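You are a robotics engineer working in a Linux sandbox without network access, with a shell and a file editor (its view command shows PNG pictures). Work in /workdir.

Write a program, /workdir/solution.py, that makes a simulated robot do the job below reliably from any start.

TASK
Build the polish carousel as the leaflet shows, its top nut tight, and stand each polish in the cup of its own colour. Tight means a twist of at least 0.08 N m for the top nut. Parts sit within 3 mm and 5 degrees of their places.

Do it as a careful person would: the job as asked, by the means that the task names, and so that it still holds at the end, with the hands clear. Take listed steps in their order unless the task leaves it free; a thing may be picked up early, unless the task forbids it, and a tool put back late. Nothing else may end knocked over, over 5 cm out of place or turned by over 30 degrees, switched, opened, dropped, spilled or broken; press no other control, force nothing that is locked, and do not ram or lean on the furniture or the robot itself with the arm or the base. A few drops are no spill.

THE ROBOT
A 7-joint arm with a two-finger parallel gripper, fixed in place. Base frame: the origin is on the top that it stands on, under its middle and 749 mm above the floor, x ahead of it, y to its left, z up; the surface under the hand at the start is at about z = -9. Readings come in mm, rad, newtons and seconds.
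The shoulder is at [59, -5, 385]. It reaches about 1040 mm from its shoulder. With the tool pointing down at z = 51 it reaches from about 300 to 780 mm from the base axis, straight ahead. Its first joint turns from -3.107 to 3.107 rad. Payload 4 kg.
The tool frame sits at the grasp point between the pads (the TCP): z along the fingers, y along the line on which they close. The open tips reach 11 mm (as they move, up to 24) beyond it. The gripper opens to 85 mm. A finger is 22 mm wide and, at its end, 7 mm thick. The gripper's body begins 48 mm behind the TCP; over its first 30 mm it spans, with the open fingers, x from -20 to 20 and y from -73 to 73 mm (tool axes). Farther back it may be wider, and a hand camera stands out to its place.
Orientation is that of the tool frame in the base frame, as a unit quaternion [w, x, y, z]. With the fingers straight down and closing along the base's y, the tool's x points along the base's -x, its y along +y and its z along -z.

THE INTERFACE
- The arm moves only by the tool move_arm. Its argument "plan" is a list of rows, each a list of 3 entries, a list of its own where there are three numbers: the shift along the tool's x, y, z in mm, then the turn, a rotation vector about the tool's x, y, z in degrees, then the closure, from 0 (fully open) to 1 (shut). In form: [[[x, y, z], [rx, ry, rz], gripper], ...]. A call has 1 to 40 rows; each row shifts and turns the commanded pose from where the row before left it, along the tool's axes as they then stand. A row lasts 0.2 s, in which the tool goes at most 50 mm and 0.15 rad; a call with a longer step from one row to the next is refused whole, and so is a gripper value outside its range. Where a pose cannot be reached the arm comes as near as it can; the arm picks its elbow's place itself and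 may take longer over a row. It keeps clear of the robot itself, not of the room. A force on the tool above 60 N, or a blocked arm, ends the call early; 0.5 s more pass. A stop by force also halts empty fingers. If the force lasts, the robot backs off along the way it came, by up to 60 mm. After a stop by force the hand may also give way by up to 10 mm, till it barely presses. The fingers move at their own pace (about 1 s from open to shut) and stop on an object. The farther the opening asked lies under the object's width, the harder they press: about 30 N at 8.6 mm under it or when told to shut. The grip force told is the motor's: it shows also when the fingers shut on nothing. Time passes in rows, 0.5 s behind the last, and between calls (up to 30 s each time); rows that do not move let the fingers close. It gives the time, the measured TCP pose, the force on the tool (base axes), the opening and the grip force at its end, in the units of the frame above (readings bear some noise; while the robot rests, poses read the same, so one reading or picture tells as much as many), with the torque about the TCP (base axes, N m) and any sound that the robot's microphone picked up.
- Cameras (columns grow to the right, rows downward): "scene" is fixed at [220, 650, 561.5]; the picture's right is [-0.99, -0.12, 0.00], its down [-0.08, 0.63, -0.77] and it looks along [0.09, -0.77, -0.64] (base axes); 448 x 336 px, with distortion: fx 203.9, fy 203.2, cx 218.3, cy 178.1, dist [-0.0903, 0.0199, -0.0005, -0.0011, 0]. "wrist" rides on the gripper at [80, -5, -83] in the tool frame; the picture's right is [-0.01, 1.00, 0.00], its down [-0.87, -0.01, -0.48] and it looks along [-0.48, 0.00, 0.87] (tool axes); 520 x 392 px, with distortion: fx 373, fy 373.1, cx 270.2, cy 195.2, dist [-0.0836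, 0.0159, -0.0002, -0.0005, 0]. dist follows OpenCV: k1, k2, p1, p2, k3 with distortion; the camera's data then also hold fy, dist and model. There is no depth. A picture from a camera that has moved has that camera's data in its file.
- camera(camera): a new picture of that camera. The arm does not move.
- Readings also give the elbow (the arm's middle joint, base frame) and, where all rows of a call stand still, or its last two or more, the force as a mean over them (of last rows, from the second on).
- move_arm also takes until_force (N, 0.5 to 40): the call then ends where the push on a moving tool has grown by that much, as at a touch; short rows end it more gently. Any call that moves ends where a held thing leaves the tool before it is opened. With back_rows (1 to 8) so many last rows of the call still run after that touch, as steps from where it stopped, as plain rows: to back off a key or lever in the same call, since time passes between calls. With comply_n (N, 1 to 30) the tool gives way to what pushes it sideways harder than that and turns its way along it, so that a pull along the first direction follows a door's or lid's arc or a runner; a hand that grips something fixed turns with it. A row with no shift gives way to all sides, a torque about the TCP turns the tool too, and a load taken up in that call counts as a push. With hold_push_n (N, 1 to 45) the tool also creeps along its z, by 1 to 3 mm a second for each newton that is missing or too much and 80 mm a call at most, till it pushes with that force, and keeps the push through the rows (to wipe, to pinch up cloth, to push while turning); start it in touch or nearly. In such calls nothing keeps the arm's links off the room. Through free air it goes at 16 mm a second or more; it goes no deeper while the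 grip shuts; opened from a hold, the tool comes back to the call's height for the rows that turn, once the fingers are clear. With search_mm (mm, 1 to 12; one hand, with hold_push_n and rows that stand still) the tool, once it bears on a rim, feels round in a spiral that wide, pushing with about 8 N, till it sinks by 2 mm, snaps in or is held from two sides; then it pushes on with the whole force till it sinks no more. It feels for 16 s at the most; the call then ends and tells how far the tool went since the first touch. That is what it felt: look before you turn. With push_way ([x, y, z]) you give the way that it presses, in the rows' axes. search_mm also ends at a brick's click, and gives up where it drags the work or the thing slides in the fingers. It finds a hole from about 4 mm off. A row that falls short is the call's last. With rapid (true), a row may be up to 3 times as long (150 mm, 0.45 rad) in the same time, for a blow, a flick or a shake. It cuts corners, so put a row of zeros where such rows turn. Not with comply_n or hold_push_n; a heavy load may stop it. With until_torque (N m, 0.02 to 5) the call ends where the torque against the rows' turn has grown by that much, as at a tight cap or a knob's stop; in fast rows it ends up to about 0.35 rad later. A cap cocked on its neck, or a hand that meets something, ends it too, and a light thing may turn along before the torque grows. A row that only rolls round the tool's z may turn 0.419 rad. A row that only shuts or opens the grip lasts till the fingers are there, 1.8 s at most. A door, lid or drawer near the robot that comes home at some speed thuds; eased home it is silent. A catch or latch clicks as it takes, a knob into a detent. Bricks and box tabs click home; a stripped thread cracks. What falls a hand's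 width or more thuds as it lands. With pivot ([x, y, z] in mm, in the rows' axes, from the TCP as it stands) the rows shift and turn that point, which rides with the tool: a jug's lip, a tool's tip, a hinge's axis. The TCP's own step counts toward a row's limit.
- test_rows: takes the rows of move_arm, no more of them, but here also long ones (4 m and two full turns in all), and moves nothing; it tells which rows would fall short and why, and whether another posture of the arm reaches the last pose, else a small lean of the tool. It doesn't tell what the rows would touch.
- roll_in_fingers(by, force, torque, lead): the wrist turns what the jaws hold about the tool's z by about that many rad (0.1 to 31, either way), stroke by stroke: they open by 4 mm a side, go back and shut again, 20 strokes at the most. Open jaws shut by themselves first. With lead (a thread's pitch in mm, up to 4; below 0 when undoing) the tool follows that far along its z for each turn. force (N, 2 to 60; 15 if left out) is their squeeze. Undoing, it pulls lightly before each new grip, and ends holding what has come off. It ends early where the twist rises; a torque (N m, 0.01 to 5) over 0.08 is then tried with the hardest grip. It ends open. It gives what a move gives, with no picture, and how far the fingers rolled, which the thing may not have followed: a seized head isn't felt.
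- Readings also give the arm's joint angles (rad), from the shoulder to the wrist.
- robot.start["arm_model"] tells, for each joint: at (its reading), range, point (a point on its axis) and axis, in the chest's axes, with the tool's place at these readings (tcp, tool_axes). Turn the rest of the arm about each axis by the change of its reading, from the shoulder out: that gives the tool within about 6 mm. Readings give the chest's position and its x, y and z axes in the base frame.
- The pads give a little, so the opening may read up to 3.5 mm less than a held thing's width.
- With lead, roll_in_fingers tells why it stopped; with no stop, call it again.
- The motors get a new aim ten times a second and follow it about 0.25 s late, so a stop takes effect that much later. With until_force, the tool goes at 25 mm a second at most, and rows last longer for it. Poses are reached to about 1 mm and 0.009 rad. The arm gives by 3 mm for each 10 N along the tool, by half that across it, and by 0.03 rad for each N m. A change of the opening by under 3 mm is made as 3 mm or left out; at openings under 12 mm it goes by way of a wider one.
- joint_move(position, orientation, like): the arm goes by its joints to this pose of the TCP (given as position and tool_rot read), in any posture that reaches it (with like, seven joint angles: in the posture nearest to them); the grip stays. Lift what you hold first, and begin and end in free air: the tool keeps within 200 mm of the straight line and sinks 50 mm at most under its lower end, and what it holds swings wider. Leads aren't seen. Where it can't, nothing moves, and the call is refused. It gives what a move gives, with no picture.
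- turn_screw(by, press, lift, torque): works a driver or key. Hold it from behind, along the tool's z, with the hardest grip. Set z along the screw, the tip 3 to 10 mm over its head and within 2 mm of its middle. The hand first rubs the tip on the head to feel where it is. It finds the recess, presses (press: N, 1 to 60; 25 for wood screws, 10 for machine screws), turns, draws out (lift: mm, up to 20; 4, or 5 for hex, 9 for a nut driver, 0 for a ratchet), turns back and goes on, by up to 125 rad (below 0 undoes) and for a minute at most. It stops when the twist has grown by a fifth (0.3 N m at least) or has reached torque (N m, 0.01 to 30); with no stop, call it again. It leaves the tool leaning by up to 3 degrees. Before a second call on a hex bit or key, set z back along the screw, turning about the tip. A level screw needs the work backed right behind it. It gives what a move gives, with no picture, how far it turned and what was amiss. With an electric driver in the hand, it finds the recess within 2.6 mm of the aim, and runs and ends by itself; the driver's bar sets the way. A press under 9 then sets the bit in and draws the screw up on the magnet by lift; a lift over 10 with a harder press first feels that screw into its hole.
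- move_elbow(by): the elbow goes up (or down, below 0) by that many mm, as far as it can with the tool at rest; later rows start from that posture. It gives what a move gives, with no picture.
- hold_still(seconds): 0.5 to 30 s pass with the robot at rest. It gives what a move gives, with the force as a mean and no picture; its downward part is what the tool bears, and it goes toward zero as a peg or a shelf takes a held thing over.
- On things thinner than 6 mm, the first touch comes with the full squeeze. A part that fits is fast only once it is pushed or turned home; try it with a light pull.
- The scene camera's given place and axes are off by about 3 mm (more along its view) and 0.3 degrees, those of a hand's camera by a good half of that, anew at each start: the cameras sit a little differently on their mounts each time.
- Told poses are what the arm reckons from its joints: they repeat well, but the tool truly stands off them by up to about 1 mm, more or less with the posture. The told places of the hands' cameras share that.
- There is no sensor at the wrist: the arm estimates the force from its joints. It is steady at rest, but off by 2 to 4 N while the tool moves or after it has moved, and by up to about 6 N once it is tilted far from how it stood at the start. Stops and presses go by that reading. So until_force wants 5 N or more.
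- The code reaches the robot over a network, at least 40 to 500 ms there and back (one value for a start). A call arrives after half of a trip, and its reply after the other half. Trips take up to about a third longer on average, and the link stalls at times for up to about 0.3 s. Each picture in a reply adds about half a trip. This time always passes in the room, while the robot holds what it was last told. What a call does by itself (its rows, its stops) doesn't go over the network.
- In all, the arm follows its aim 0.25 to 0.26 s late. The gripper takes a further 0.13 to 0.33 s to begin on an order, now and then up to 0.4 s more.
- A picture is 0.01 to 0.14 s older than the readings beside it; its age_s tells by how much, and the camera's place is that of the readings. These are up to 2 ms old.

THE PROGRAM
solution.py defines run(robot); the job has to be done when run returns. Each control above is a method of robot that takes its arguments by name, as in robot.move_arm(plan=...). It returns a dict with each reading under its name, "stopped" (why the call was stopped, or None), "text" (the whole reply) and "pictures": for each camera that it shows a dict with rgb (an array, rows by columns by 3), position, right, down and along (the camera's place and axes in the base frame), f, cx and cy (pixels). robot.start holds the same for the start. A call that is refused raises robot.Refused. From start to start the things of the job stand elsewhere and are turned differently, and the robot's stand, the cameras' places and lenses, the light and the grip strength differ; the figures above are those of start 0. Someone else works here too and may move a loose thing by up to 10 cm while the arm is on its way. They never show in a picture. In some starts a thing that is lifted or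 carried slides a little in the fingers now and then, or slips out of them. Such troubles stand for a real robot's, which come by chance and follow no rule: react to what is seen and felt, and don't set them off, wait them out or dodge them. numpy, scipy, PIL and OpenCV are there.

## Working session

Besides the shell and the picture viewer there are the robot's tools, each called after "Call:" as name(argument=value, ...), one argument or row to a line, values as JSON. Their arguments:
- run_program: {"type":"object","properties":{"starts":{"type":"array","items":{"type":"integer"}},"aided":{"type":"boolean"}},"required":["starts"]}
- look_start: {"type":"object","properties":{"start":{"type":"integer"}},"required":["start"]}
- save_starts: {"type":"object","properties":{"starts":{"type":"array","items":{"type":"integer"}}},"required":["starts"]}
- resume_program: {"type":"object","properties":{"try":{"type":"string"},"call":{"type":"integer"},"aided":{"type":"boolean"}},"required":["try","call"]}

Start 0 reads:
clock: 0.0
position: [461.3, -221.3, 353.4]
tool_rot: [0.0, 0.0, 1.0, 0.0]
wrist_force: [0.0, 0.0, 0.0]
moment: [0.0, 0.0, 0.0]
opening: 85.0
gripper_force: 0.1
joint angles: [-0.173, 0.419, 0.494, 1.541, -0.206, 1.232, -2.443]
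elbow: [230.0, -36.0, 768.1]
chest position: [0.2, -0.0, 384.9]
chest axes: [[1.0, 0.0001, 0.0], [-0.0001, 1.0, 0.0], [0.0, 0.0, 1.0]]
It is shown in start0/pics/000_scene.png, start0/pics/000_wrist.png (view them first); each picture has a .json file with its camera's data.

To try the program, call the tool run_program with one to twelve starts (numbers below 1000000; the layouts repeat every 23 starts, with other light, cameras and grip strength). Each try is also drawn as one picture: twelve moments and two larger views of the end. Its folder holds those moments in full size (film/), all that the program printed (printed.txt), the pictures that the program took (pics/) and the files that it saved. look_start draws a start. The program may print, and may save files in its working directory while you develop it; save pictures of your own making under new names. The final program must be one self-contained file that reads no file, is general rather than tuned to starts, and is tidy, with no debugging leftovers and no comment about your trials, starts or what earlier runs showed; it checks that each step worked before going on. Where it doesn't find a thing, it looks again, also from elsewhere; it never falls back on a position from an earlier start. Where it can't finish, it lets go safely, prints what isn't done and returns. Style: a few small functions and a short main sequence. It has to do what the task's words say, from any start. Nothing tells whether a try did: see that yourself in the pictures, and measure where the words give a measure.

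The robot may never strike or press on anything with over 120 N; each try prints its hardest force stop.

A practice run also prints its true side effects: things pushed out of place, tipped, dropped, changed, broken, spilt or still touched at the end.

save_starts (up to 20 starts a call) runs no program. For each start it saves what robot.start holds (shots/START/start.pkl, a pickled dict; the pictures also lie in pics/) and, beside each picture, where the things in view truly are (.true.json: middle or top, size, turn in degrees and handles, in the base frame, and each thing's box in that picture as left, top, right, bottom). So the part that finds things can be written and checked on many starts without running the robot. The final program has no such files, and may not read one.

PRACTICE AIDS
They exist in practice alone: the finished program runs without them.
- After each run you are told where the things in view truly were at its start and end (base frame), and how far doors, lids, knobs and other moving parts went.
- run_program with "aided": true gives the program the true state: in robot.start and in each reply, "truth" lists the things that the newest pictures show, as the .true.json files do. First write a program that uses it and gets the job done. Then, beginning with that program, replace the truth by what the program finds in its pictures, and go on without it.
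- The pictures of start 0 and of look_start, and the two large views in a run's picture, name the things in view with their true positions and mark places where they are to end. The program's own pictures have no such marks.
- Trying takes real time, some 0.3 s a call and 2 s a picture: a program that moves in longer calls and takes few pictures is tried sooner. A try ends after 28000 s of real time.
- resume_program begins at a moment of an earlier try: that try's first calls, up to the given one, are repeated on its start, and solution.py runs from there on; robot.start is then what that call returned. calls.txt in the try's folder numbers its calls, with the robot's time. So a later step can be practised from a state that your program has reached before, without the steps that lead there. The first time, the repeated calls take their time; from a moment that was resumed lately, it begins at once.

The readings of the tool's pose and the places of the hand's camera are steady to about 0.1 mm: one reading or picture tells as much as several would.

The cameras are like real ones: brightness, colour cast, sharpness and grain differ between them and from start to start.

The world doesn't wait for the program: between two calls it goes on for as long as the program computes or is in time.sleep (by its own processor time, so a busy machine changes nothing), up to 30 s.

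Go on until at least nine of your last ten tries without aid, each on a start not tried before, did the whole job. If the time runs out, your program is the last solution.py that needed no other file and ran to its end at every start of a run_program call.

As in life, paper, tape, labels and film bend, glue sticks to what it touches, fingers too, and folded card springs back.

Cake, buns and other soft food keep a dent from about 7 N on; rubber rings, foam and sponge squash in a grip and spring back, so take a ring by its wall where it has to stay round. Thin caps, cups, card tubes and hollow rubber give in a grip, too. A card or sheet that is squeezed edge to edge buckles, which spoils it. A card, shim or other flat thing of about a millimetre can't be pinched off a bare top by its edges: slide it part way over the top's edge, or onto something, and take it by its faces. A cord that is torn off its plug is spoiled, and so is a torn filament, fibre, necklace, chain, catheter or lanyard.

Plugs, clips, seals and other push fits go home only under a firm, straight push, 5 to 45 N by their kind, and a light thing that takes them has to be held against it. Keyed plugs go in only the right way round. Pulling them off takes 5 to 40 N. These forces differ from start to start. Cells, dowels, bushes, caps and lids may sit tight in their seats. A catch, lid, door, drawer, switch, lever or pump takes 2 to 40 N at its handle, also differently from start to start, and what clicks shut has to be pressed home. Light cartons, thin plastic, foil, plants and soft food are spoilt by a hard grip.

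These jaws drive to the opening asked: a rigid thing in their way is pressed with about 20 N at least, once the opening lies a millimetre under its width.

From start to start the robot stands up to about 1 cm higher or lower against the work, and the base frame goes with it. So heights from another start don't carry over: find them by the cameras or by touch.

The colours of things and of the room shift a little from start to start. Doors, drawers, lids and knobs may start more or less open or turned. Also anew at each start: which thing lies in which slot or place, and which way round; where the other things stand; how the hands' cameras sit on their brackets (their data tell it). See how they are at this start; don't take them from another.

```bash
cd /workdir; ls -laR . | head -50; cat start0/pics/*.json; nproc; free -g; python3 -V
```

```text
.:
total 16
drwxr-xr-x  4 agent agent 4096 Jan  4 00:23 .
drwxr-xr-x 22 root  root  4096 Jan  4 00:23 ..
drwxr-xr-x  2 agent agent 4096 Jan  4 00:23 pics
drwxr-xr-x  3 agent agent 4096 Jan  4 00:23 start0

./pics:
total 8
drwxr-xr-x 2 agent agent 4096 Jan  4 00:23 .
drwxr-xr-x 4 agent agent 4096 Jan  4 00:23 ..

./start0:
total 12
drwxr-xr-x 3 agent agent 4096 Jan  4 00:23 .
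drwxr-xr-x 4 agent agent 4096 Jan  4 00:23 ..
drwxr-xr-x 2 agent agent 4096 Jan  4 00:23 pics

./start0/pics:
total 532
drwxr-xr-x 2 agent agent   4096 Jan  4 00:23 .
drwxr-xr-x 3 agent agent   4096 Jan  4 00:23 ..
-rw-r--r-- 1 agent agent    276 Jan  1  1970 000_scene.json
-rw-r--r-- 1 agent agent 237328 Jan  1  1970 000_scene.png
-rw-r--r-- 1 agent agent    273 Jan  1  1970 000_wrist.json
-rw-r--r-- 1 agent agent 287262 Jan  1  1970 000_wrist.png
{"position": [220.0, 650.0, 561.5], "right": [-0.9927, -0.1202, 0.0], "down": [-0.0764, 0.6313, -0.7718], "along": [0.0928, -0.7662, -0.6359], "f": 203.9, "cx": 218.3, "cy": 178.1, "fy": 203.2, "dist": [-0.0903, 0.0199, -0.0005, -0.0011, 0], "model": "radial", "age_s": 0.082}{"position": [380.0, -226.3, 435.9], "right": [0.0057, 1.0, 0.0025], "down": [0.8752, -0.0062, 0.4838], "along": [0.4838, -0.0006, -0.8752], "f": 373.0, "cx": 270.2, "cy": 195.2, "fy": 373.1, "dist": [-0.0836, 0.0159, -0.0002, -0.0005, 0], "model": "radial", "age_s": 0.03}2
               total        used        free      shared  buff/cache   available
Mem:               3           0           3           0           0           3
Swap:              0           0           0
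Python 3.13.15
```

View /workdir/start0/pics/000_scene.png

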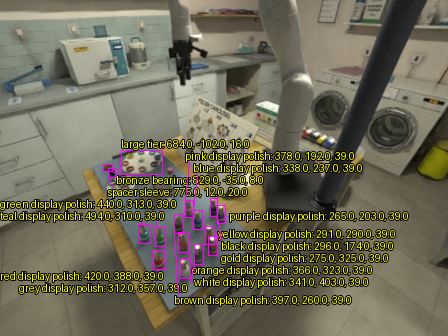

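View /workdir/start0/pics/000_wrist.png

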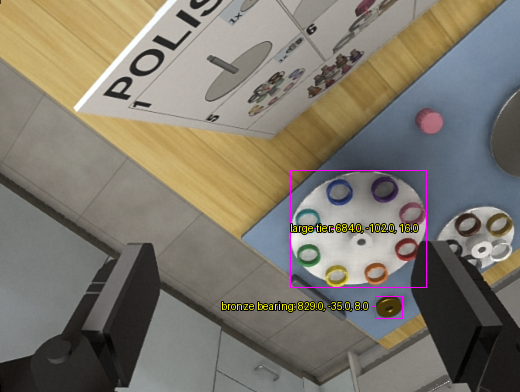

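Call:
save_starts(
  starts=[0,1,2,3,4,5,6,7,8,9,10,11],
)

```text
shots/0: start.pkl, pics/000_scene.true.json, pics/000_wrist.true.json
shots/1: start.pkl, pics/000_scene.true.json, pics/000_wrist.true.json
shots/2: start.pkl, pics/000_scene.true.json, pics/000_wrist.true.json
shots/3: start.pkl, pics/000_scene.true.json, pics/000_wrist.true.json
shots/4: start.pkl, pics/000_scene.true.json, pics/000_wrist.true.json
shots/5: start.pkl, pics/000_scene.true.json, pics/000_wrist.true.json
shots/6: start.pkl, pics/000_scene.true.json, pics/000_wrist.true.json
shots/7: start.pkl, pics/000_scene.true.json, pics/000_wrist.true.json
shots/8: start.pkl, pics/000_scene.true.json, pics/000_wrist.true.json
shots/9: start.pkl, pics/000_scene.true.json, pics/000_wrist.true.json
shots/10: start.pkl, pics/000_scene.true.json, pics/000_wrist.true.json
shots/11: start.pkl, pics/000_scene.true.json, pics/000_wrist.true.json
```

Call:
look_start(
  start=1,
)

```text
clock: 0.0
position: [529.8, 120.2, 317.4]
tool_rot: [0.0, -0.001, 1.0, 0.0]
wrist_force: [0.0, 0.0, 0.0]
moment: [0.0, 0.0, 0.0]
opening: 85.3
gripper_force: 0.0
joint angles: [-0.257, 0.648, -0.867, 1.482, 0.506, 1.248, 2.471]
elbow: [300.0, -71.1, 723.0]
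chest position: [-0.0, 0.1, 384.7]
chest axes: [[1.0, 0.0003, 0.0], [-0.0003, 1.0, 0.0], [0.0, 0.0, 1.0]]
pictures: runs/002_start1/pics/000_scene.png, runs/002_start1/pics/000_wrist.png
```

```bash
cd /workdir; ls -R shots/0 runs; cat shots/0/pics/*.true.json; python3 -c "
import pickle
d=pickle.load(open('shots/0/start.pkl','rb'))
for k,v in d.items():
    if k=='pictures':
        for c,p in v.items(): print(c,{a:(b if a!='rgb' else b.shape) for a,b in p.items()})
    else: print(k,v)
"; pip list 2>/dev/null
```

```text
runs:
002_start1

runs/002_start1:
pics

runs/002_start1/pics:
000_scene.json
000_scene.png
000_wrist.json
000_wrist.png

shots/0:
pics
start.pkl

shots/0/pics:
000_scene.json
000_scene.png
000_scene.true.json
000_wrist.json
000_wrist.png
000_wrist.true.json
{"time_s": 0.0, "things": [{"name": "bronze bearing", "centre": [829.0, -35.0, 8.0], "size": [42.0, 42.0, 9.0], "yaw": -33.0, "tilt": 0, "foot_top_z": [3.0, 12.0], "box": [103, 164, 112, 171]}, {"name": "spacer sleeve", "centre": [775.0, 12.0, 20.0], "size": [24.0, 24.0, 34.0], "yaw": 27.0, "tilt": 0, "foot_top_z": [3.0, 37.0], "box": [108, 168, 116, 177]}, {"name": "red display polish", "centre": [420.0, 388.0, 39.0], "size": [26.0, 26.0, 71.0], "yaw": -51.0, "tilt": 0, "foot_top_z": [3.0, 74.0], "box": [153, 250, 165, 269]}, {"name": "orange display polish", "centre": [366.0, 323.0, 39.0], "size": [26.0, 26.0, 71.0], "yaw": -100.0, "tilt": 0, "foot_top_z": [3.0, 74.0], "box": [178, 232, 188, 252]}, {"name": "yellow display polish", "centre": [291.0, 290.0, 39.0], "size": [26.0, 26.0, 71.0], "yaw": -49.0, "tilt": 0, "foot_top_z": [3.0, 74.0], "box": [205, 226, 214, 244]}, {"name": "green display polish", "centre": [440.0, 313.0, 39.0], "size": [26.0, 26.0, 71.0], "yaw": -172.0, "tilt": 0, "foot_top_z":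 [3.0, 74.0], "box": [155, 227, 165, 246]}, {"name": "teal display polish", "centre": [494.0, 310.0, 39.0], "size": [26.0, 26.0, 71.0], "yaw": 127.0, "tilt": 0, "foot_top_z": [3.0, 74.0], "box": [138, 224, 150, 243]}, {"name": "blue display polish", "centre": [338.0, 237.0, 39.0], "size": [26.0, 26.0, 71.0], "yaw": -91.0, "tilt": 0, "foot_top_z": [3.0, 74.0], "box": [193, 210, 202, 229]}, {"name": "purple display polish", "centre": [265.0, 203.0, 39.0], "size": [26.0, 26.0, 71.0], "yaw": 5.0, "tilt": 0, "foot_top_z": [3.0, 74.0], "box": [217, 205, 225, 223]}, {"name": "pink display polish", "centre": [378.0, 192.0, 39.0], "size": [26.0, 26.0, 71.0], "yaw": -154.0, "tilt": 0, "foot_top_z": [3.0, 74.0], "box": [185, 200, 193, 217]}, {"name": "large tier", "centre": [684.0, -102.0, 16.0], "size": [192.0, 192.0, 26.0], "yaw": 161.0, "tilt": 0, "foot_top_z": [3.0, 29.0], "box": [121, 150, 162, 174]}, {"name": "white display polish", "centre": [341.0, 403.0, 39.0], "size": [26.0, 26.0, 71.0], "yaw": -43.0, "tilt": 0, "foot_top_z": [3.0, 74.0], "box": [180, 259, 190, 278]}, {"name": "grey display polish", "centre": [312.0, 357.0, 39.0], "size": [26.0, 26.0, 71.0], "yaw": 7.0, "tilt": 0, "foot_top_z": [3.0, 74.0], "box": [194, 244, 203, 264]}, {"name": "black display polish", "centre": [296.0, 174.0, 39.0], "size": [26.0, 26.0, 71.0], "yaw": -80.0, "tilt": 0, "foot_top_z": [3.0, 74.0], "box": [210, 198, 217, 216]}, {"name": "brown display polish", "centre": [397.0, 260.0, 39.0], "size": [26.0, 26.0, 71.0], "yaw": -9.0, "tilt": 0, "foot_top_z": [3.0, 74.0], "box": [174, 214, 183, 233]}, {"name": "gold display polish", "centre": [275.0, 325.0, 39.0], "size": [26.0, 26.0, 71.0], "yaw": 4.0, "tilt": 0, "foot_top_z": [3.0, 74.0], "box": [208, 236, 217, 255]}]}{"time_s": 0.0, "things":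 [{"name": "bronze bearing", "centre": [829.0, -35.0, 8.0], "size": [42.0, 42.0, 9.0], "yaw": -33.0, "tilt": 0, "foot_top_z": [3.0, 12.0], "box": [375, 296, 402, 318]}, {"name": "spacer sleeve", "centre": [775.0, 12.0, 20.0], "size": [24.0, 24.0, 34.0], "yaw": 27.0, "tilt": 0, "foot_top_z": [3.0, 37.0]}, {"name": "red display polish", "centre": [420.0, 388.0, 39.0], "size": [26.0, 26.0, 71.0], "yaw": -51.0, "tilt": 0, "foot_top_z": [3.0, 74.0]}, {"name": "orange display polish", "centre": [366.0, 323.0, 39.0], "size": [26.0, 26.0, 71.0], "yaw": -100.0, "tilt": 0, "foot_top_z": [3.0, 74.0]}, {"name": "yellow display polish", "centre": [291.0, 290.0, 39.0], "size": [26.0, 26.0, 71.0], "yaw": -49.0, "tilt": 0, "foot_top_z": [3.0, 74.0]}, {"name": "green display polish", "centre": [440.0, 313.0, 39.0], "size": [26.0, 26.0, 71.0], "yaw": -172.0, "tilt": 0, "foot_top_z": [3.0, 74.0]}, {"name": "teal display polish", "centre": [494.0, 310.0, 39.0], "size": [26.0, 26.0, 71.0], "yaw": 127.0, "tilt": 0, "foot_top_z": [3.0, 74.0]}, {"name": "blue display polish", "centre": [338.0, 237.0, 39.0], "size": [26.0, 26.0, 71.0], "yaw": -91.0, "tilt": 0, "foot_top_z": [3.0, 74.0]}, {"name": "purple display polish", "centre": [265.0, 203.0, 39.0], "size": [26.0, 26.0, 71.0], "yaw": 5.0, "tilt": 0, "foot_top_z": [3.0, 74.0]}, {"name": "pink display polish", "centre": [378.0, 192.0, 39.0], "size": [26.0, 26.0, 71.0], "yaw": -154.0, "tilt": 0, "foot_top_z": [3.0, 74.0]}, {"name": "large tier", "centre": [684.0, -102.0, 16.0], "size": [192.0, 192.0, 26.0], "yaw": 161.0, "tilt": 0, "foot_top_z": [3.0, 29.0], "box": [290, 170, 426, 287]}, {"name": "white display polish", "centre": [341.0, 403.0, 39.0], "size": [26.0, 26.0, 71.0], "yaw": -43.0, "tilt": 0, "foot_top_z": [3.0, 74.0]}, {"name": "grey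 display polish", "centre": [312.0, 357.0, 39.0], "size": [26.0, 26.0, 71.0], "yaw": 7.0, "tilt": 0, "foot_top_z": [3.0, 74.0]}, {"name": "black display polish", "centre": [296.0, 174.0, 39.0], "size": [26.0, 26.0, 71.0], "yaw": -80.0, "tilt": 0, "foot_top_z": [3.0, 74.0]}, {"name": "brown display polish", "centre": [397.0, 260.0, 39.0], "size": [26.0, 26.0, 71.0], "yaw": -9.0, "tilt": 0, "foot_top_z": [3.0, 74.0]}, {"name": "gold display polish", "centre": [275.0, 325.0, 39.0], "size": [26.0, 26.0, 71.0], "yaw": 4.0, "tilt": 0, "foot_top_z": [3.0, 74.0]}]}stopped None
text clock: 0.0
position: [461.3, -221.3, 353.4]
tool_rot: [0.0, 0.0, 1.0, 0.0]
wrist_force: [0.0, 0.0, 0.0]
moment: [0.0, 0.0, 0.0]
opening: 85.0
gripper_force: 0.1
joint angles: [-0.173, 0.419, 0.494, 1.541, -0.206, 1.232, -2.443]
elbow: [230.0, -36.0, 768.1]
chest position: [0.2, -0.0, 384.9]
chest axes: [[1.0, 0.0001, 0.0], [-0.0001, 1.0, 0.0], [0.0, 0.0, 1.0]]
clock 0.0
position [461.3, -221.3, 353.4]
tool_rot [0.0, 0.0, 1.0, 0.0]
wrist_force [0.0, 0.0, 0.0]
moment [0.0, 0.0, 0.0]
opening 85.0
gripper_force 0.1
joint angles [-0.173, 0.419, 0.494, 1.541, -0.206, 1.232, -2.443]
elbow [230.0, -36.0, 768.1]
chest position [0.2, -0.0, 384.9]
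chest axes [[1.0, 0.0001, 0.0], [-0.0001, 1.0, 0.0], [0.0, 0.0, 1.0]]
scene {'position': array([220. , 650. , 561.5]), 'right': array([-0.9927, -0.1202,  0.    ]), 'down': array([-0.0764,  0.6313, -0.7718]), 'along': array([ 0.0928, -0.7662, -0.6359]), 'f': 203.9, 'cx': 218.3, 'cy': 178.1, 'fy': 203.2, 'dist': array([-0.0903,  0.0199, -0.0005, -0.0011,  0.    ]), 'model': 'radial', 'age_s': 0.082, 'rgb': (336, 448, 3)}
wrist {'position': array([ 380. , -226.3,  435.9]), 'right': array([0.0057, 1.    , 0.0025]), 'down': array([ 0.8752, -0.0062,  0.4838]), 'along': array([ 4.838e-01, -6.000e-04, -8.752e-01]), 'f': 373.0, 'cx': 270.2, 'cy': 195.2, 'fy': 373.1, 'dist': array([-0.0836,  0.0159, -0.0002, -0.0005,  0.    ]), 'model': 'radial', 'age_s': 0.03, 'rgb': (392, 520, 3)}
arm_model {'at': [-0.17226, 0.41836, 0.49393, 1.54182, -0.20543, 1.23273, -2.44311], 'range': [[-3.05433, 3.05433], [-2.19911, 2.19911], [-3.05433, 3.05433], [0.03491, 2.53073], [-3.05433, 3.05433], [-2.04204, 2.04204], [-3.05433, 3.05433]], 'point': [[60.0, 0.0, -128.3], [59.1, -5.3, 0.0], [142.2, -26.2, 192.3], [230.1, -35.8, 383.3], [384.4, -157.2, 313.1], [461.0, -221.4, 278.0], [461.2, -221.3, 110.5]], 'axis': [[0.0, 0.0, 1.0], [0.1715, 0.9852, 0.0], [-0.4002, 0.0697, -0.9138], [0.5778, 0.7931, -0.1926], [-0.7226, 0.6068, 0.331], [0.643, 0.7658, -0.0001], [-0.0005, 0.0005, 1.0]], 'slides': [False, False, False, False, False, False, False], 'tcp': [461.3, -221.4, -31.5], 'tool_axes': [[-1.0, 0.0, -0.0005], [0.0, 1.0, -0.0005], [0.0005, -0.0005, -1.0]]}
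```

View /workdir/runs/002_start1/pics/000_scene.png

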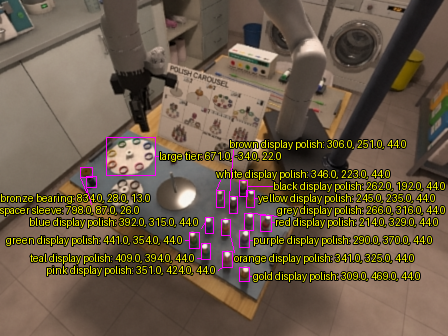

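View /workdir/runs/002_start1/pics/000_wrist.png

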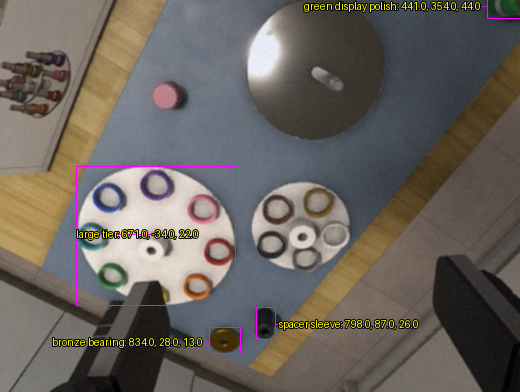

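Call:
save_starts(
  starts=[12,13,14,15,16,17,18,19,20,21,22],
)

```text
shots/12: start.pkl, pics/000_scene.true.json, pics/000_wrist.true.json
shots/13: start.pkl, pics/000_scene.true.json, pics/000_wrist.true.json
shots/14: start.pkl, pics/000_scene.true.json, pics/000_wrist.true.json
shots/15: start.pkl, pics/000_scene.true.json, pics/000_wrist.true.json
shots/16: start.pkl, pics/000_scene.true.json, pics/000_wrist.true.json
shots/17: start.pkl, pics/000_scene.true.json, pics/000_wrist.true.json
shots/18: start.pkl, pics/000_scene.true.json, pics/000_wrist.true.json
shots/19: start.pkl, pics/000_scene.true.json, pics/000_wrist.true.json
shots/20: start.pkl, pics/000_scene.true.json, pics/000_wrist.true.json
shots/21: start.pkl, pics/000_scene.true.json, pics/000_wrist.true.json
shots/22: start.pkl, pics/000_scene.true.json, pics/000_wrist.true.json
```

```bash
cd /workdir; mkdir -p dev tmp; cat > dev/mont.py <<'E'
import sys,cv2,numpy as np
def mont(files,out,cols=3,scale=1.0):
    ims=[cv2.imread(f) if isinstance(f,str) else f for f in files]
    ims=[cv2.resize(i,None,fx=scale,fy=scale,interpolation=cv2.INTER_CUBIC) for i in ims]
    h=max(i.shape[0] for i in ims);w=max(i.shape[1] for i in ims)
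    rows=(len(ims)+cols-1)//cols
    M=np.zeros((rows*h,cols*w,3),np.uint8)
    for k,i in enumerate(ims): M[k//cols*h:k//cols*h+i.shape[0],k%cols*w:k%cols*w+i.shape[1]]=i
    cv2.imwrite(out,M)
if __name__=='__main__':
    mont(sys.argv[4:],sys.argv[1],int(sys.argv[2]),float(sys.argv[3]))
E
python3 dev/mont.py tmp/a.png 4 1 shots/{0..11}/pics/000_scene.png;python3 dev/mont.py tmp/b.png 4 0.9 shots/{0..11}/pics/000_wrist.png
python3 -c "
import json,pickle,glob
for s in range(23):
    try: d=pickle.load(open(f'shots/{s}/start.pkl','rb'))
    except: continue
    t=json.load(open(f'shots/{s}/pics/000_scene.true.json'))['things']
    print(s,d['position'],d['pictures']['scene']['position'],d['pictures']['scene']['f'],d['pictures']['wrist']['f'],len(t))
    print('    ',[(x['name'][:8],x['centre'],x['size'],x['foot_top_z']) for x in t if 'polish' not in x['name'] or 'red' in x['name']])
import cv2,scipy,numpy;print(cv2.__version__,scipy.__version__,numpy.__version__)
"
```

```text
0 [461.3, -221.3, 353.4] [220.  650.  561.5] 203.9 373.0 16
     [('bronze b', [829.0, -35.0, 8.0], [42.0, 42.0, 9.0], [3.0, 12.0]), ('spacer s', [775.0, 12.0, 20.0], [24.0, 24.0, 34.0], [3.0, 37.0]), ('red disp', [420.0, 388.0, 39.0], [26.0, 26.0, 71.0], [3.0, 74.0]), ('large ti', [684.0, -102.0, 16.0], [192.0, 192.0, 26.0], [3.0, 29.0])]
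1 [529.8, 120.2, 317.4] [400.  650.  726.7] 243.0 367.9 16
     [('bronze b', [834.0, 28.0, 13.0], [42.0, 42.0, 9.0], [9.0, 18.0]), ('spacer s', [798.0, 87.0, 26.0], [24.0, 24.0, 34.0], [9.0, 43.0]), ('red disp', [214.0, 329.0, 44.0], [26.0, 26.0, 71.0], [9.0, 80.0]), ('large ti', [671.0, -34.0, 22.0], [192.0, 192.0, 26.0], [9.0, 35.0])]
2 [478.4, 256.9, 348.0] [220.  500.  565.8] 210.7 360.9 16
     [('bronze b', [849.0, -55.0, 12.0], [42.0, 42.0, 9.0], [8.0, 17.0]), ('spacer s', [777.0, -2.0, 25.0], [24.0, 24.0, 34.0], [8.0, 42.0]), ('red disp', [398.0, 355.0, 43.0], [26.0, 26.0, 71.0], [8.0, 79.0]), ('large ti', [681.0, -115.0, 21.0], [192.0, 192.0, 26.0], [8.0, 34.0])]
3 [348.2, -276.3, 304.5] [220.  650.  730.1] 210.0 352.8 16
     [('bronze b', [796.0, -204.0, 16.0], [42.0, 42.0, 9.0], [12.0, 21.0]), ('spacer s', [776.0, -124.0, 29.0], [24.0, 24.0, 34.0], [12.0, 46.0]), ('red disp', [433.0, 296.0, 47.0], [26.0, 26.0, 71.0], [12.0, 83.0]), ('large ti', [640.0, -225.0, 25.0], [192.0, 192.0, 26.0], [12.0, 38.0])]
4 [412.8, 370.5, 301.9] [400.  650.  564.5] 183.8 381.5 16
     [('bronze b', [826.0, 9.0, 11.0], [42.0, 42.0, 9.0], [6.0, 15.0]), ('spacer s', [772.0, 69.0, 23.0], [24.0, 24.0, 34.0], [6.0, 40.0]), ('red disp', [283.0, 228.0, 42.0], [26.0, 26.0, 71.0], [6.0, 77.0]), ('large ti', [691.0, -55.0, 19.0], [192.0, 192.0, 26.0], [6.0, 32.0])]
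5 [214.4, 391.6, 321.9] [400.  500.  725.2] 234.7 335.8 16
     [('bronze b', [572.0, -188.0, 12.0], [42.0, 42.0, 9.0], [7.0, 16.0]), ('spacer s', [593.0, -123.0, 24.0], [24.0, 24.0, 34.0], [7.0, 41.0]), ('red disp', [670.0, 359.0, 43.0], [26.0, 26.0, 71.0], [7.0, 78.0]), ('large ti', [432.0, -63.0, 20.0], [192.0, 192.0, 26.0], [7.0, 33.0])]
6 [531.6, 241.5, 259.0] [ 220.  -500.   729.1] 228.8 349.7 16
     [('bronze b', [841.0, -79.0, 16.0], [42.0, 42.0, 9.0], [11.0, 20.0]), ('spacer s', [781.0, -69.0, 28.0], [24.0, 24.0, 34.0], [11.0, 45.0]), ('red disp', [509.0, 273.0, 47.0], [26.0, 26.0, 71.0], [11.0, 82.0]), ('large ti', [676.0, -153.0, 24.0], [192.0, 192.0, 26.0], [11.0, 37.0])]
7 [506.6, -194.9, 282.6] [ 50.  650.  721.6] 235.1 375.5 16
     [('bronze b', [809.0, -108.0, 8.0], [42.0, 42.0, 9.0], [4.0, 13.0]), ('spacer s', [763.0, -48.0, 21.0], [24.0, 24.0, 34.0], [4.0, 38.0]), ('red disp', [479.0, 255.0, 39.0], [26.0, 26.0, 71.0], [4.0, 75.0]), ('large ti', [648.0, -145.0, 17.0], [192.0, 192.0, 26.0], [4.0, 30.0])]
8 [537.0, -85.5, 272.6] [220.  650.  563.5] 201.5 327.1 16
     [('bronze b', [824.0, -165.0, 10.0], [42.0, 42.0, 9.0], [5.0, 14.0]), ('spacer s', [778.0, -112.0, 22.0], [24.0, 24.0, 34.0], [5.0, 39.0]), ('red disp', [295.0, 173.0, 41.0], [26.0, 26.0, 71.0], [5.0, 76.0]), ('large ti', [637.0, -193.0, 18.0], [192.0, 192.0, 26.0], [5.0, 31.0])]
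9 [479.0, 256.6, 337.0] [220.  500.  560.8] 215.6 349.7 16
     [('bronze b', [595.0, -162.0, 7.0], [42.0, 42.0, 9.0], [3.0, 12.0]), ('spacer s', [569.0, -97.0, 20.0], [24.0, 24.0, 34.0], [3.0, 37.0]), ('red disp', [462.0, 360.0, 38.0], [26.0, 26.0, 71.0], [3.0, 74.0]), ('large ti', [433.0, -78.0, 16.0], [192.0, 192.0, 26.0], [3.0, 29.0])]
10 [559.3, -48.0, 316.3] [220.  650.  723.4] 219.5 391.9 16
     [('bronze b', [585.0, -152.0, 10.0], [42.0, 42.0, 9.0], [5.0, 14.0]), ('spacer s', [599.0, -96.0, 22.0], [24.0, 24.0, 34.0], [5.0, 39.0]), ('red disp', [622.0, 470.0, 41.0], [26.0, 26.0, 71.0], [5.0, 76.0]), ('large ti', [428.0, -57.0, 18.0], [192.0, 192.0, 26.0], [5.0, 31.0])]
11 [536.1, 90.5, 356.8] [ 50.  500.  724.4] 237.0 366.7 16
     [('bronze b', [584.0, 28.0, 11.0], [42.0, 42.0, 9.0], [6.0, 15.0]), ('spacer s', [610.0, 66.0, 23.0], [24.0, 24.0, 34.0], [6.0, 40.0]), ('red disp', [308.0, 473.0, 42.0], [26.0, 26.0, 71.0], [6.0, 77.0]), ('large ti', [433.0, 65.0, 19.0], [192.0, 192.0, 26.0], [6.0, 32.0])]
12 [525.4, 137.2, 312.9] [220.  500.  725.3] 241.7 328.3 16
     [('bronze b', [578.0, -163.0, 12.0], [42.0, 42.0, 9.0], [7.0, 16.0]), ('spacer s', [612.0, -70.0, 24.0], [24.0, 24.0, 34.0], [7.0, 41.0]), ('red disp', [640.0, 388.0, 43.0], [26.0, 26.0, 71.0], [7.0, 78.0]), ('large ti', [436.0, -63.0, 20.0], [192.0, 192.0, 26.0], [7.0, 33.0])]
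13 [267.2, 473.2, 287.9] [400.  500.  728.3] 159.6 336.5 16
     [('bronze b', [599.0, 10.0, 15.0], [42.0, 42.0, 9.0], [10.0, 19.0]), ('spacer s', [598.0, 85.0, 27.0], [24.0, 24.0, 34.0], [10.0, 44.0]), ('red disp', [588.0, 541.0, 46.0], [26.0, 26.0, 71.0], [10.0, 81.0]), ('large ti', [441.0, 60.0, 23.0], [192.0, 192.0, 26.0], [10.0, 36.0])]
14 [415.5, 218.4, 286.9] [220.  650.  729.2] 210.9 336.1 16
     [('bronze b', [804.0, -71.0, 16.0], [42.0, 42.0, 9.0], [11.0, 20.0]), ('spacer s', [750.0, -52.0, 28.0], [24.0, 24.0, 34.0], [11.0, 45.0]), ('red disp', [283.0, 209.0, 47.0], [26.0, 26.0, 71.0], [11.0, 82.0]), ('large ti', [641.0, -132.0, 24.0], [192.0, 192.0, 26.0], [11.0, 37.0])]
15 [401.9, 140.9, 346.6] [ 50.  500.  563.1] 248.9 392.4 16
     [('bronze b', [591.0, -1.0, 10.0], [42.0, 42.0, 9.0], [5.0, 14.0]), ('spacer s', [556.0, 70.0, 22.0], [24.0, 24.0, 34.0], [5.0, 39.0]), ('red disp', [380.0, 532.0, 41.0], [26.0, 26.0, 71.0], [5.0, 76.0]), ('large ti', [417.0, 47.0, 18.0], [192.0, 192.0, 26.0], [5.0, 31.0])]
16 [505.4, -199.4, 334.9] [ 50.  650.  563.6] 243.1 402.1 16
     [('bronze b', [796.0, -70.0, 10.0], [42.0, 42.0, 9.0], [6.0, 15.0]), ('spacer s', [754.0, -11.0, 23.0], [24.0, 24.0, 34.0], [6.0, 40.0]), ('red disp', [496.0, 312.0, 41.0], [26.0, 26.0, 71.0], [6.0, 77.0]), ('large ti', [651.0, -118.0, 19.0], [192.0, 192.0, 26.0], [6.0, 32.0])]
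17 [520.9, -154.7, 284.6] [220.  500.  565.8] 227.5 390.1 16
     [('bronze b', [792.0, -164.0, 12.0], [42.0, 42.0, 9.0], [8.0, 17.0]), ('spacer s', [744.0, -115.0, 25.0], [24.0, 24.0, 34.0], [8.0, 42.0]), ('red disp', [348.0, 177.0, 43.0], [26.0, 26.0, 71.0], [8.0, 79.0]), ('large ti', [626.0, -200.0, 21.0], [192.0, 192.0, 26.0], [8.0, 34.0])]
18 [484.8, 245.4, 326.9] [ 400.  -500.   727.2] 271.4 357.0 16
     [('bronze b', [795.0, 26.0, 14.0], [42.0, 42.0, 9.0], [9.0, 18.0]), ('spacer s', [749.0, 58.0, 26.0], [24.0, 24.0, 34.0], [9.0, 43.0]), ('red disp', [282.0, 167.0, 45.0], [26.0, 26.0, 71.0], [9.0, 80.0]), ('large ti', [661.0, -43.0, 22.0], [192.0, 192.0, 26.0], [9.0, 35.0])]
19 [372.8, -395.3, 267.0] [  50. -500.  726.] 247.1 335.6 16
     [('bronze b', [17.0, -783.0, 12.0], [42.0, 42.0, 9.0], [8.0, 17.0]), ('spacer s', [68.0, -747.0, 25.0], [24.0, 24.0, 34.0], [8.0, 42.0]), ('red disp', [304.0, -377.0, 43.0], [26.0, 26.0, 71.0], [8.0, 79.0]), ('large ti', [-51.0, -651.0, 21.0], [192.0, 192.0, 26.0], [8.0, 34.0])]
20 [465.2, -280.7, 343.8] [220.  500.  727.1] 252.2 336.6 16
     [('bronze b', [828.0, -49.0, 14.0], [42.0, 42.0, 9.0], [9.0, 18.0]), ('spacer s', [772.0, -14.0, 26.0], [24.0, 24.0, 34.0], [9.0, 43.0]), ('red disp', [393.0, 187.0, 45.0], [26.0, 26.0, 71.0], [9.0, 80.0]), ('large ti', [665.0, -135.0, 22.0], [192.0, 192.0, 26.0], [9.0, 35.0])]
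21 [542.7, -21.4, 320.9] [220.  650.  564.7] 214.6 395.5 16
     [('bronze b', [577.0, -144.0, 11.0], [42.0, 42.0, 9.0], [7.0, 16.0]), ('spacer s', [591.0, -69.0, 24.0], [24.0, 24.0, 34.0], [7.0, 41.0]), ('red disp', [488.0, 557.0, 42.0], [26.0, 26.0, 71.0], [7.0, 78.0]), ('large ti', [425.0, -37.0, 20.0], [192.0, 192.0, 26.0], [7.0, 33.0])]
22 [543.7, -14.2, 286.2] [400.  500.  721.3] 238.8 332.9 16
     [('bronze b', [592.0, -113.0, 8.0], [42.0, 42.0, 9.0], [3.0, 12.0]), ('spacer s', [594.0, -61.0, 20.0], [24.0, 24.0, 34.0], [3.0, 37.0]), ('red disp', [460.0, 424.0, 39.0], [26.0, 26.0, 71.0], [3.0, 74.0]), ('large ti', [446.0, -15.0, 16.0], [192.0, 192.0, 26.0], [3.0, 29.0])]
4.12.0 1.16.1 2.3.5
```

View /workdir/tmp/a.png

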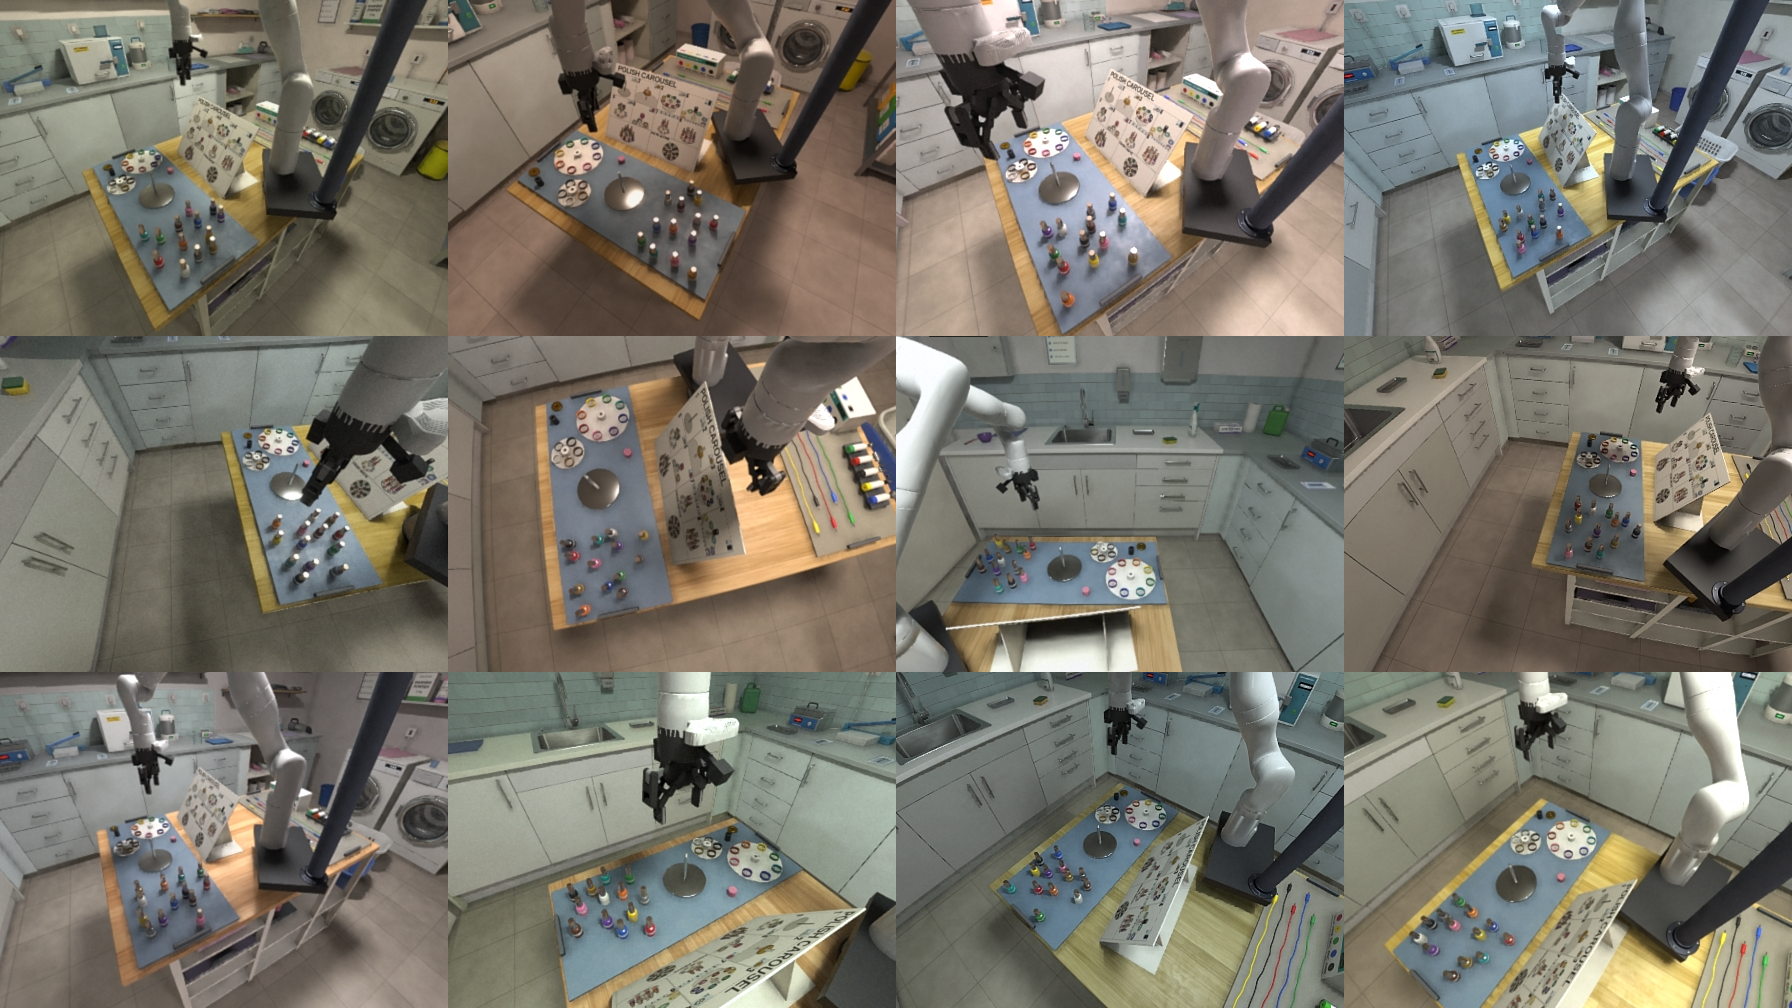

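View /workdir/tmp/b.png

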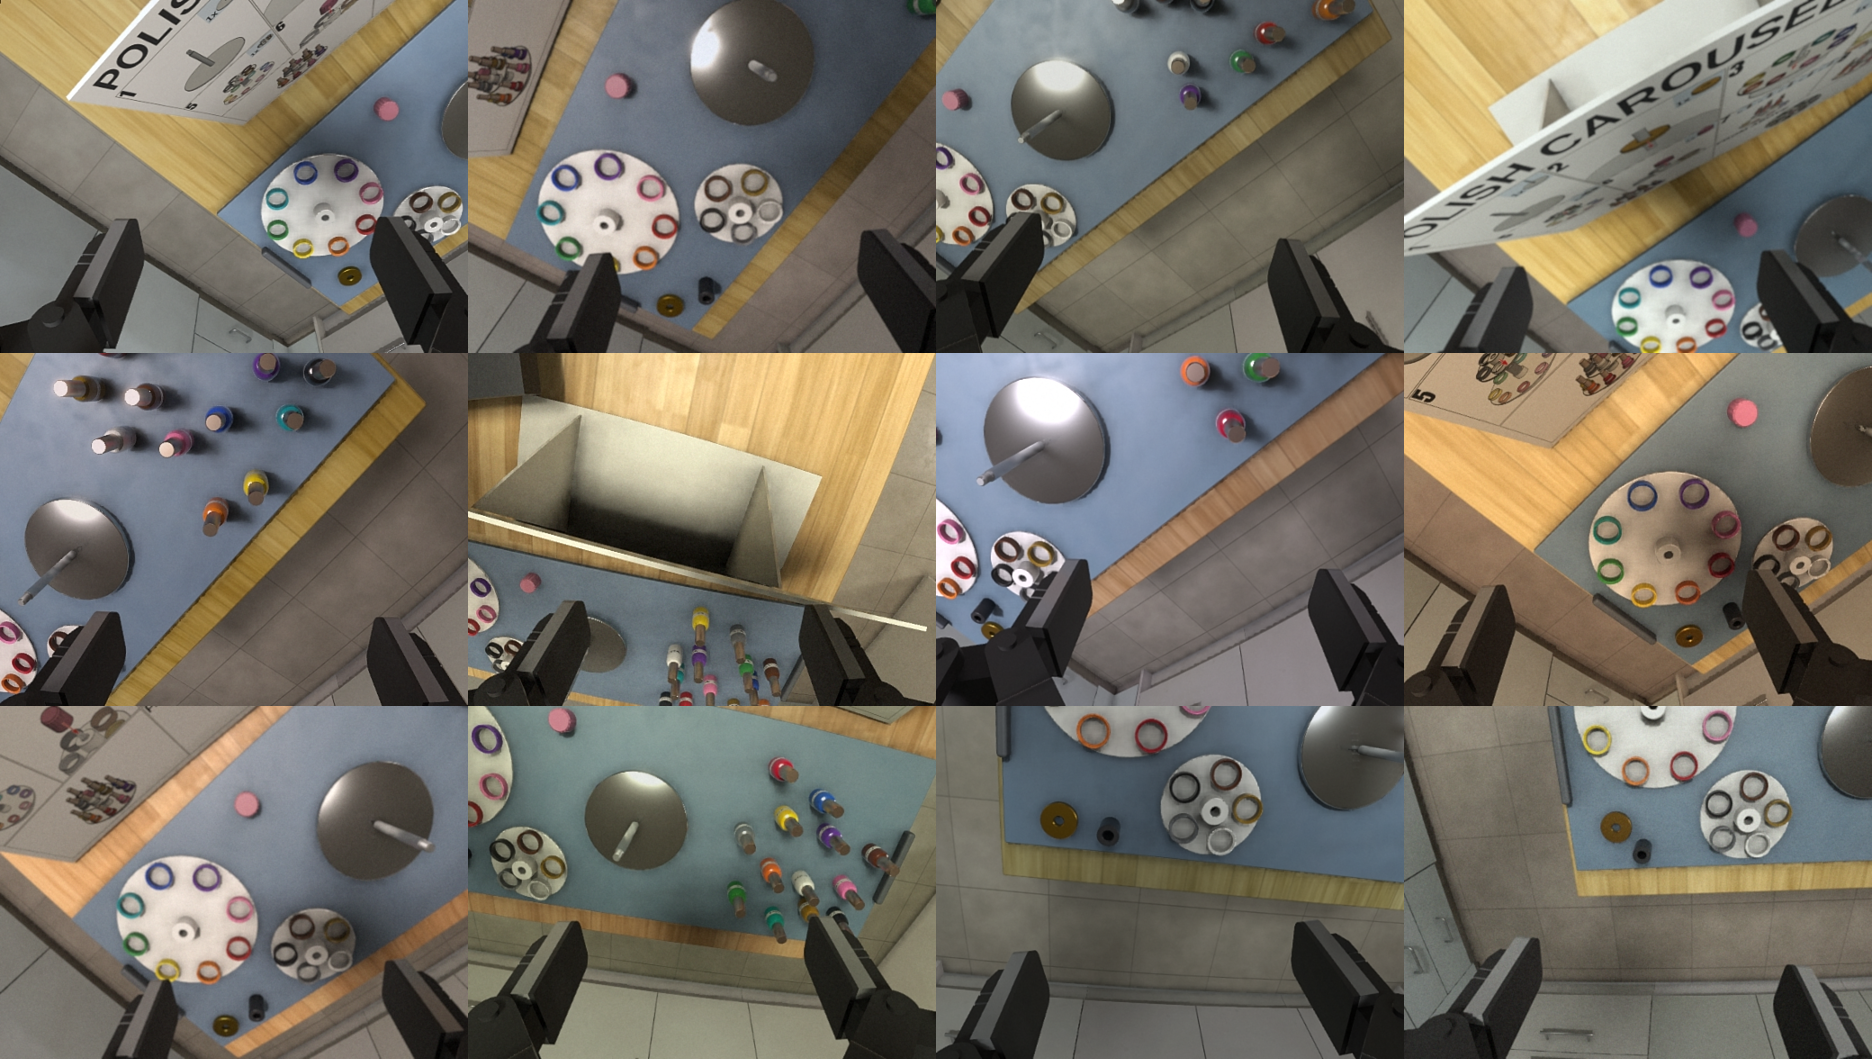

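```bash
cd /workdir; python3 dev/mont.py tmp/a.png 4 1 shots/{12..22}/pics/000_scene.png;python3 dev/mont.py tmp/b.png 4 0.8 shots/{12..22}/pics/000_wrist.png
python3 -c "
import pickle
for s in range(23):
    d=pickle.load(open(f'shots/{s}/start.pkl','rb'));print(s,d['tool_rot'],d['joint angles'],d['elbow'])
"
```

```text
0 [0.0, 0.0, 1.0, 0.0] [-0.173, 0.419, 0.494, 1.541, -0.206, 1.232, -2.443] [230.0, -36.0, 768.1]
1 [0.0, -0.001, 1.0, 0.0] [-0.257, 0.648, -0.867, 1.482, 0.506, 1.248, 2.471] [300.0, -71.1, 723.0]
2 [0.0, 0.0, 1.0, 0.001] [0.264, 0.524, -0.464, 1.408, 0.236, 1.265, 2.396] [261.9, 48.1, 750.9]
3 [0.0, 0.0, 1.0, 0.0] [-0.709, 0.325, 0.077, 1.817, -0.03, 1.002, -2.344] [159.0, -92.1, 783.0]
4 [0.0, 0.0, 1.0, 0.0] [0.726, 0.571, -0.134, 1.426, 0.08, 1.15, 2.269] [233.1, 146.0, 739.2]
5 [0.0, 0.0, 1.0, 0.0] [1.131, 0.353, -0.084, 1.712, 0.033, 1.079, 1.916] [127.0, 129.0, 779.9]
6 [0.0, 0.0, 1.0, 0.0] [0.182, 0.712, -0.513, 1.412, 0.367, 1.112, 2.389] [328.9, 43.1, 704.9]
7 [0.0, 0.0, 1.0, 0.0] [-0.038, 0.578, 0.597, 1.569, -0.351, 1.105, -2.423] [291.9, -16.0, 735.0]
8 [0.001, 0.0, 1.0, -0.001] [0.307, 0.627, 0.785, 1.6, -0.48, 1.115, -2.541] [301.0, 69.0, 723.1]
9 [0.0, 0.0, 1.0, 0.0] [0.255, 0.536, -0.478, 1.429, 0.251, 1.237, 2.384] [266.9, 47.9, 747.9]
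10 [0.0, 0.0, 1.0, -0.001] [0.405, 0.632, 0.862, 1.464, -0.485, 1.269, -2.635] [295.0, 93.0, 722.0]
11 [0.001, 0.0, 1.0, 0.0] [-0.389, 0.675, -1.059, 1.403, 0.586, 1.398, 2.471] [296.0, -106.0, 717.2]
12 [0.0, 0.001, 1.0, 0.0] [-0.215, 0.649, -0.859, 1.489, 0.506, 1.236, 2.431] [303.0, -61.0, 722.9]
13 [0.0, 0.0, 1.0, 0.0] [1.08, 0.595, -0.126, 1.431, 0.079, 1.121, 1.923] [176.1, 204.8, 734.1]
14 [0.0, 0.0, 1.0, 0.001] [0.211, 0.431, -0.468, 1.777, 0.227, 0.986, 2.374] [231.0, 30.7, 768.2]
15 [0.0, 0.0, 1.0, 0.0] [-0.257, 0.314, -0.831, 1.799, 0.255, 1.138, 2.484] [178.8, -38.8, 786.0]
16 [0.0, 0.001, 1.0, 0.0] [-0.03, 0.525, 0.63, 1.475, -0.318, 1.244, -2.443] [274.1, -12.9, 747.0]
17 [0.0, 0.0, 1.0, 0.0] [0.138, 0.606, 0.75, 1.574, -0.442, 1.138, -2.429] [302.0, 25.9, 728.1]
18 [0.001, 0.001, 1.0, 0.001] [0.22, 0.545, -0.489, 1.452, 0.262, 1.208, 2.398] [271.8, 41.1, 745.9]
19 [0.0, 0.0, 1.0, 0.0] [-0.869, 0.585, 0.056, 1.515, -0.035, 1.042, -2.208] [205.9, -181.0, 735.0]
20 [0.0, 0.0, 1.0, 0.0] [-0.4, 0.492, 0.332, 1.431, -0.162, 1.244, -2.396] [242.1, -83.1, 755.0]
21 [0.0, 0.0, 1.0, 0.0] [0.686, 0.857, 1.452, 1.532, -0.852, 1.506, -2.363] [316.0, 195.0, 655.0]
22 [0.001, 0.0, 1.0, -0.001] [-0.578, 0.719, -0.955, 1.539, 0.616, 1.204, 2.656] [284.0, -156.0, 705.0]
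```

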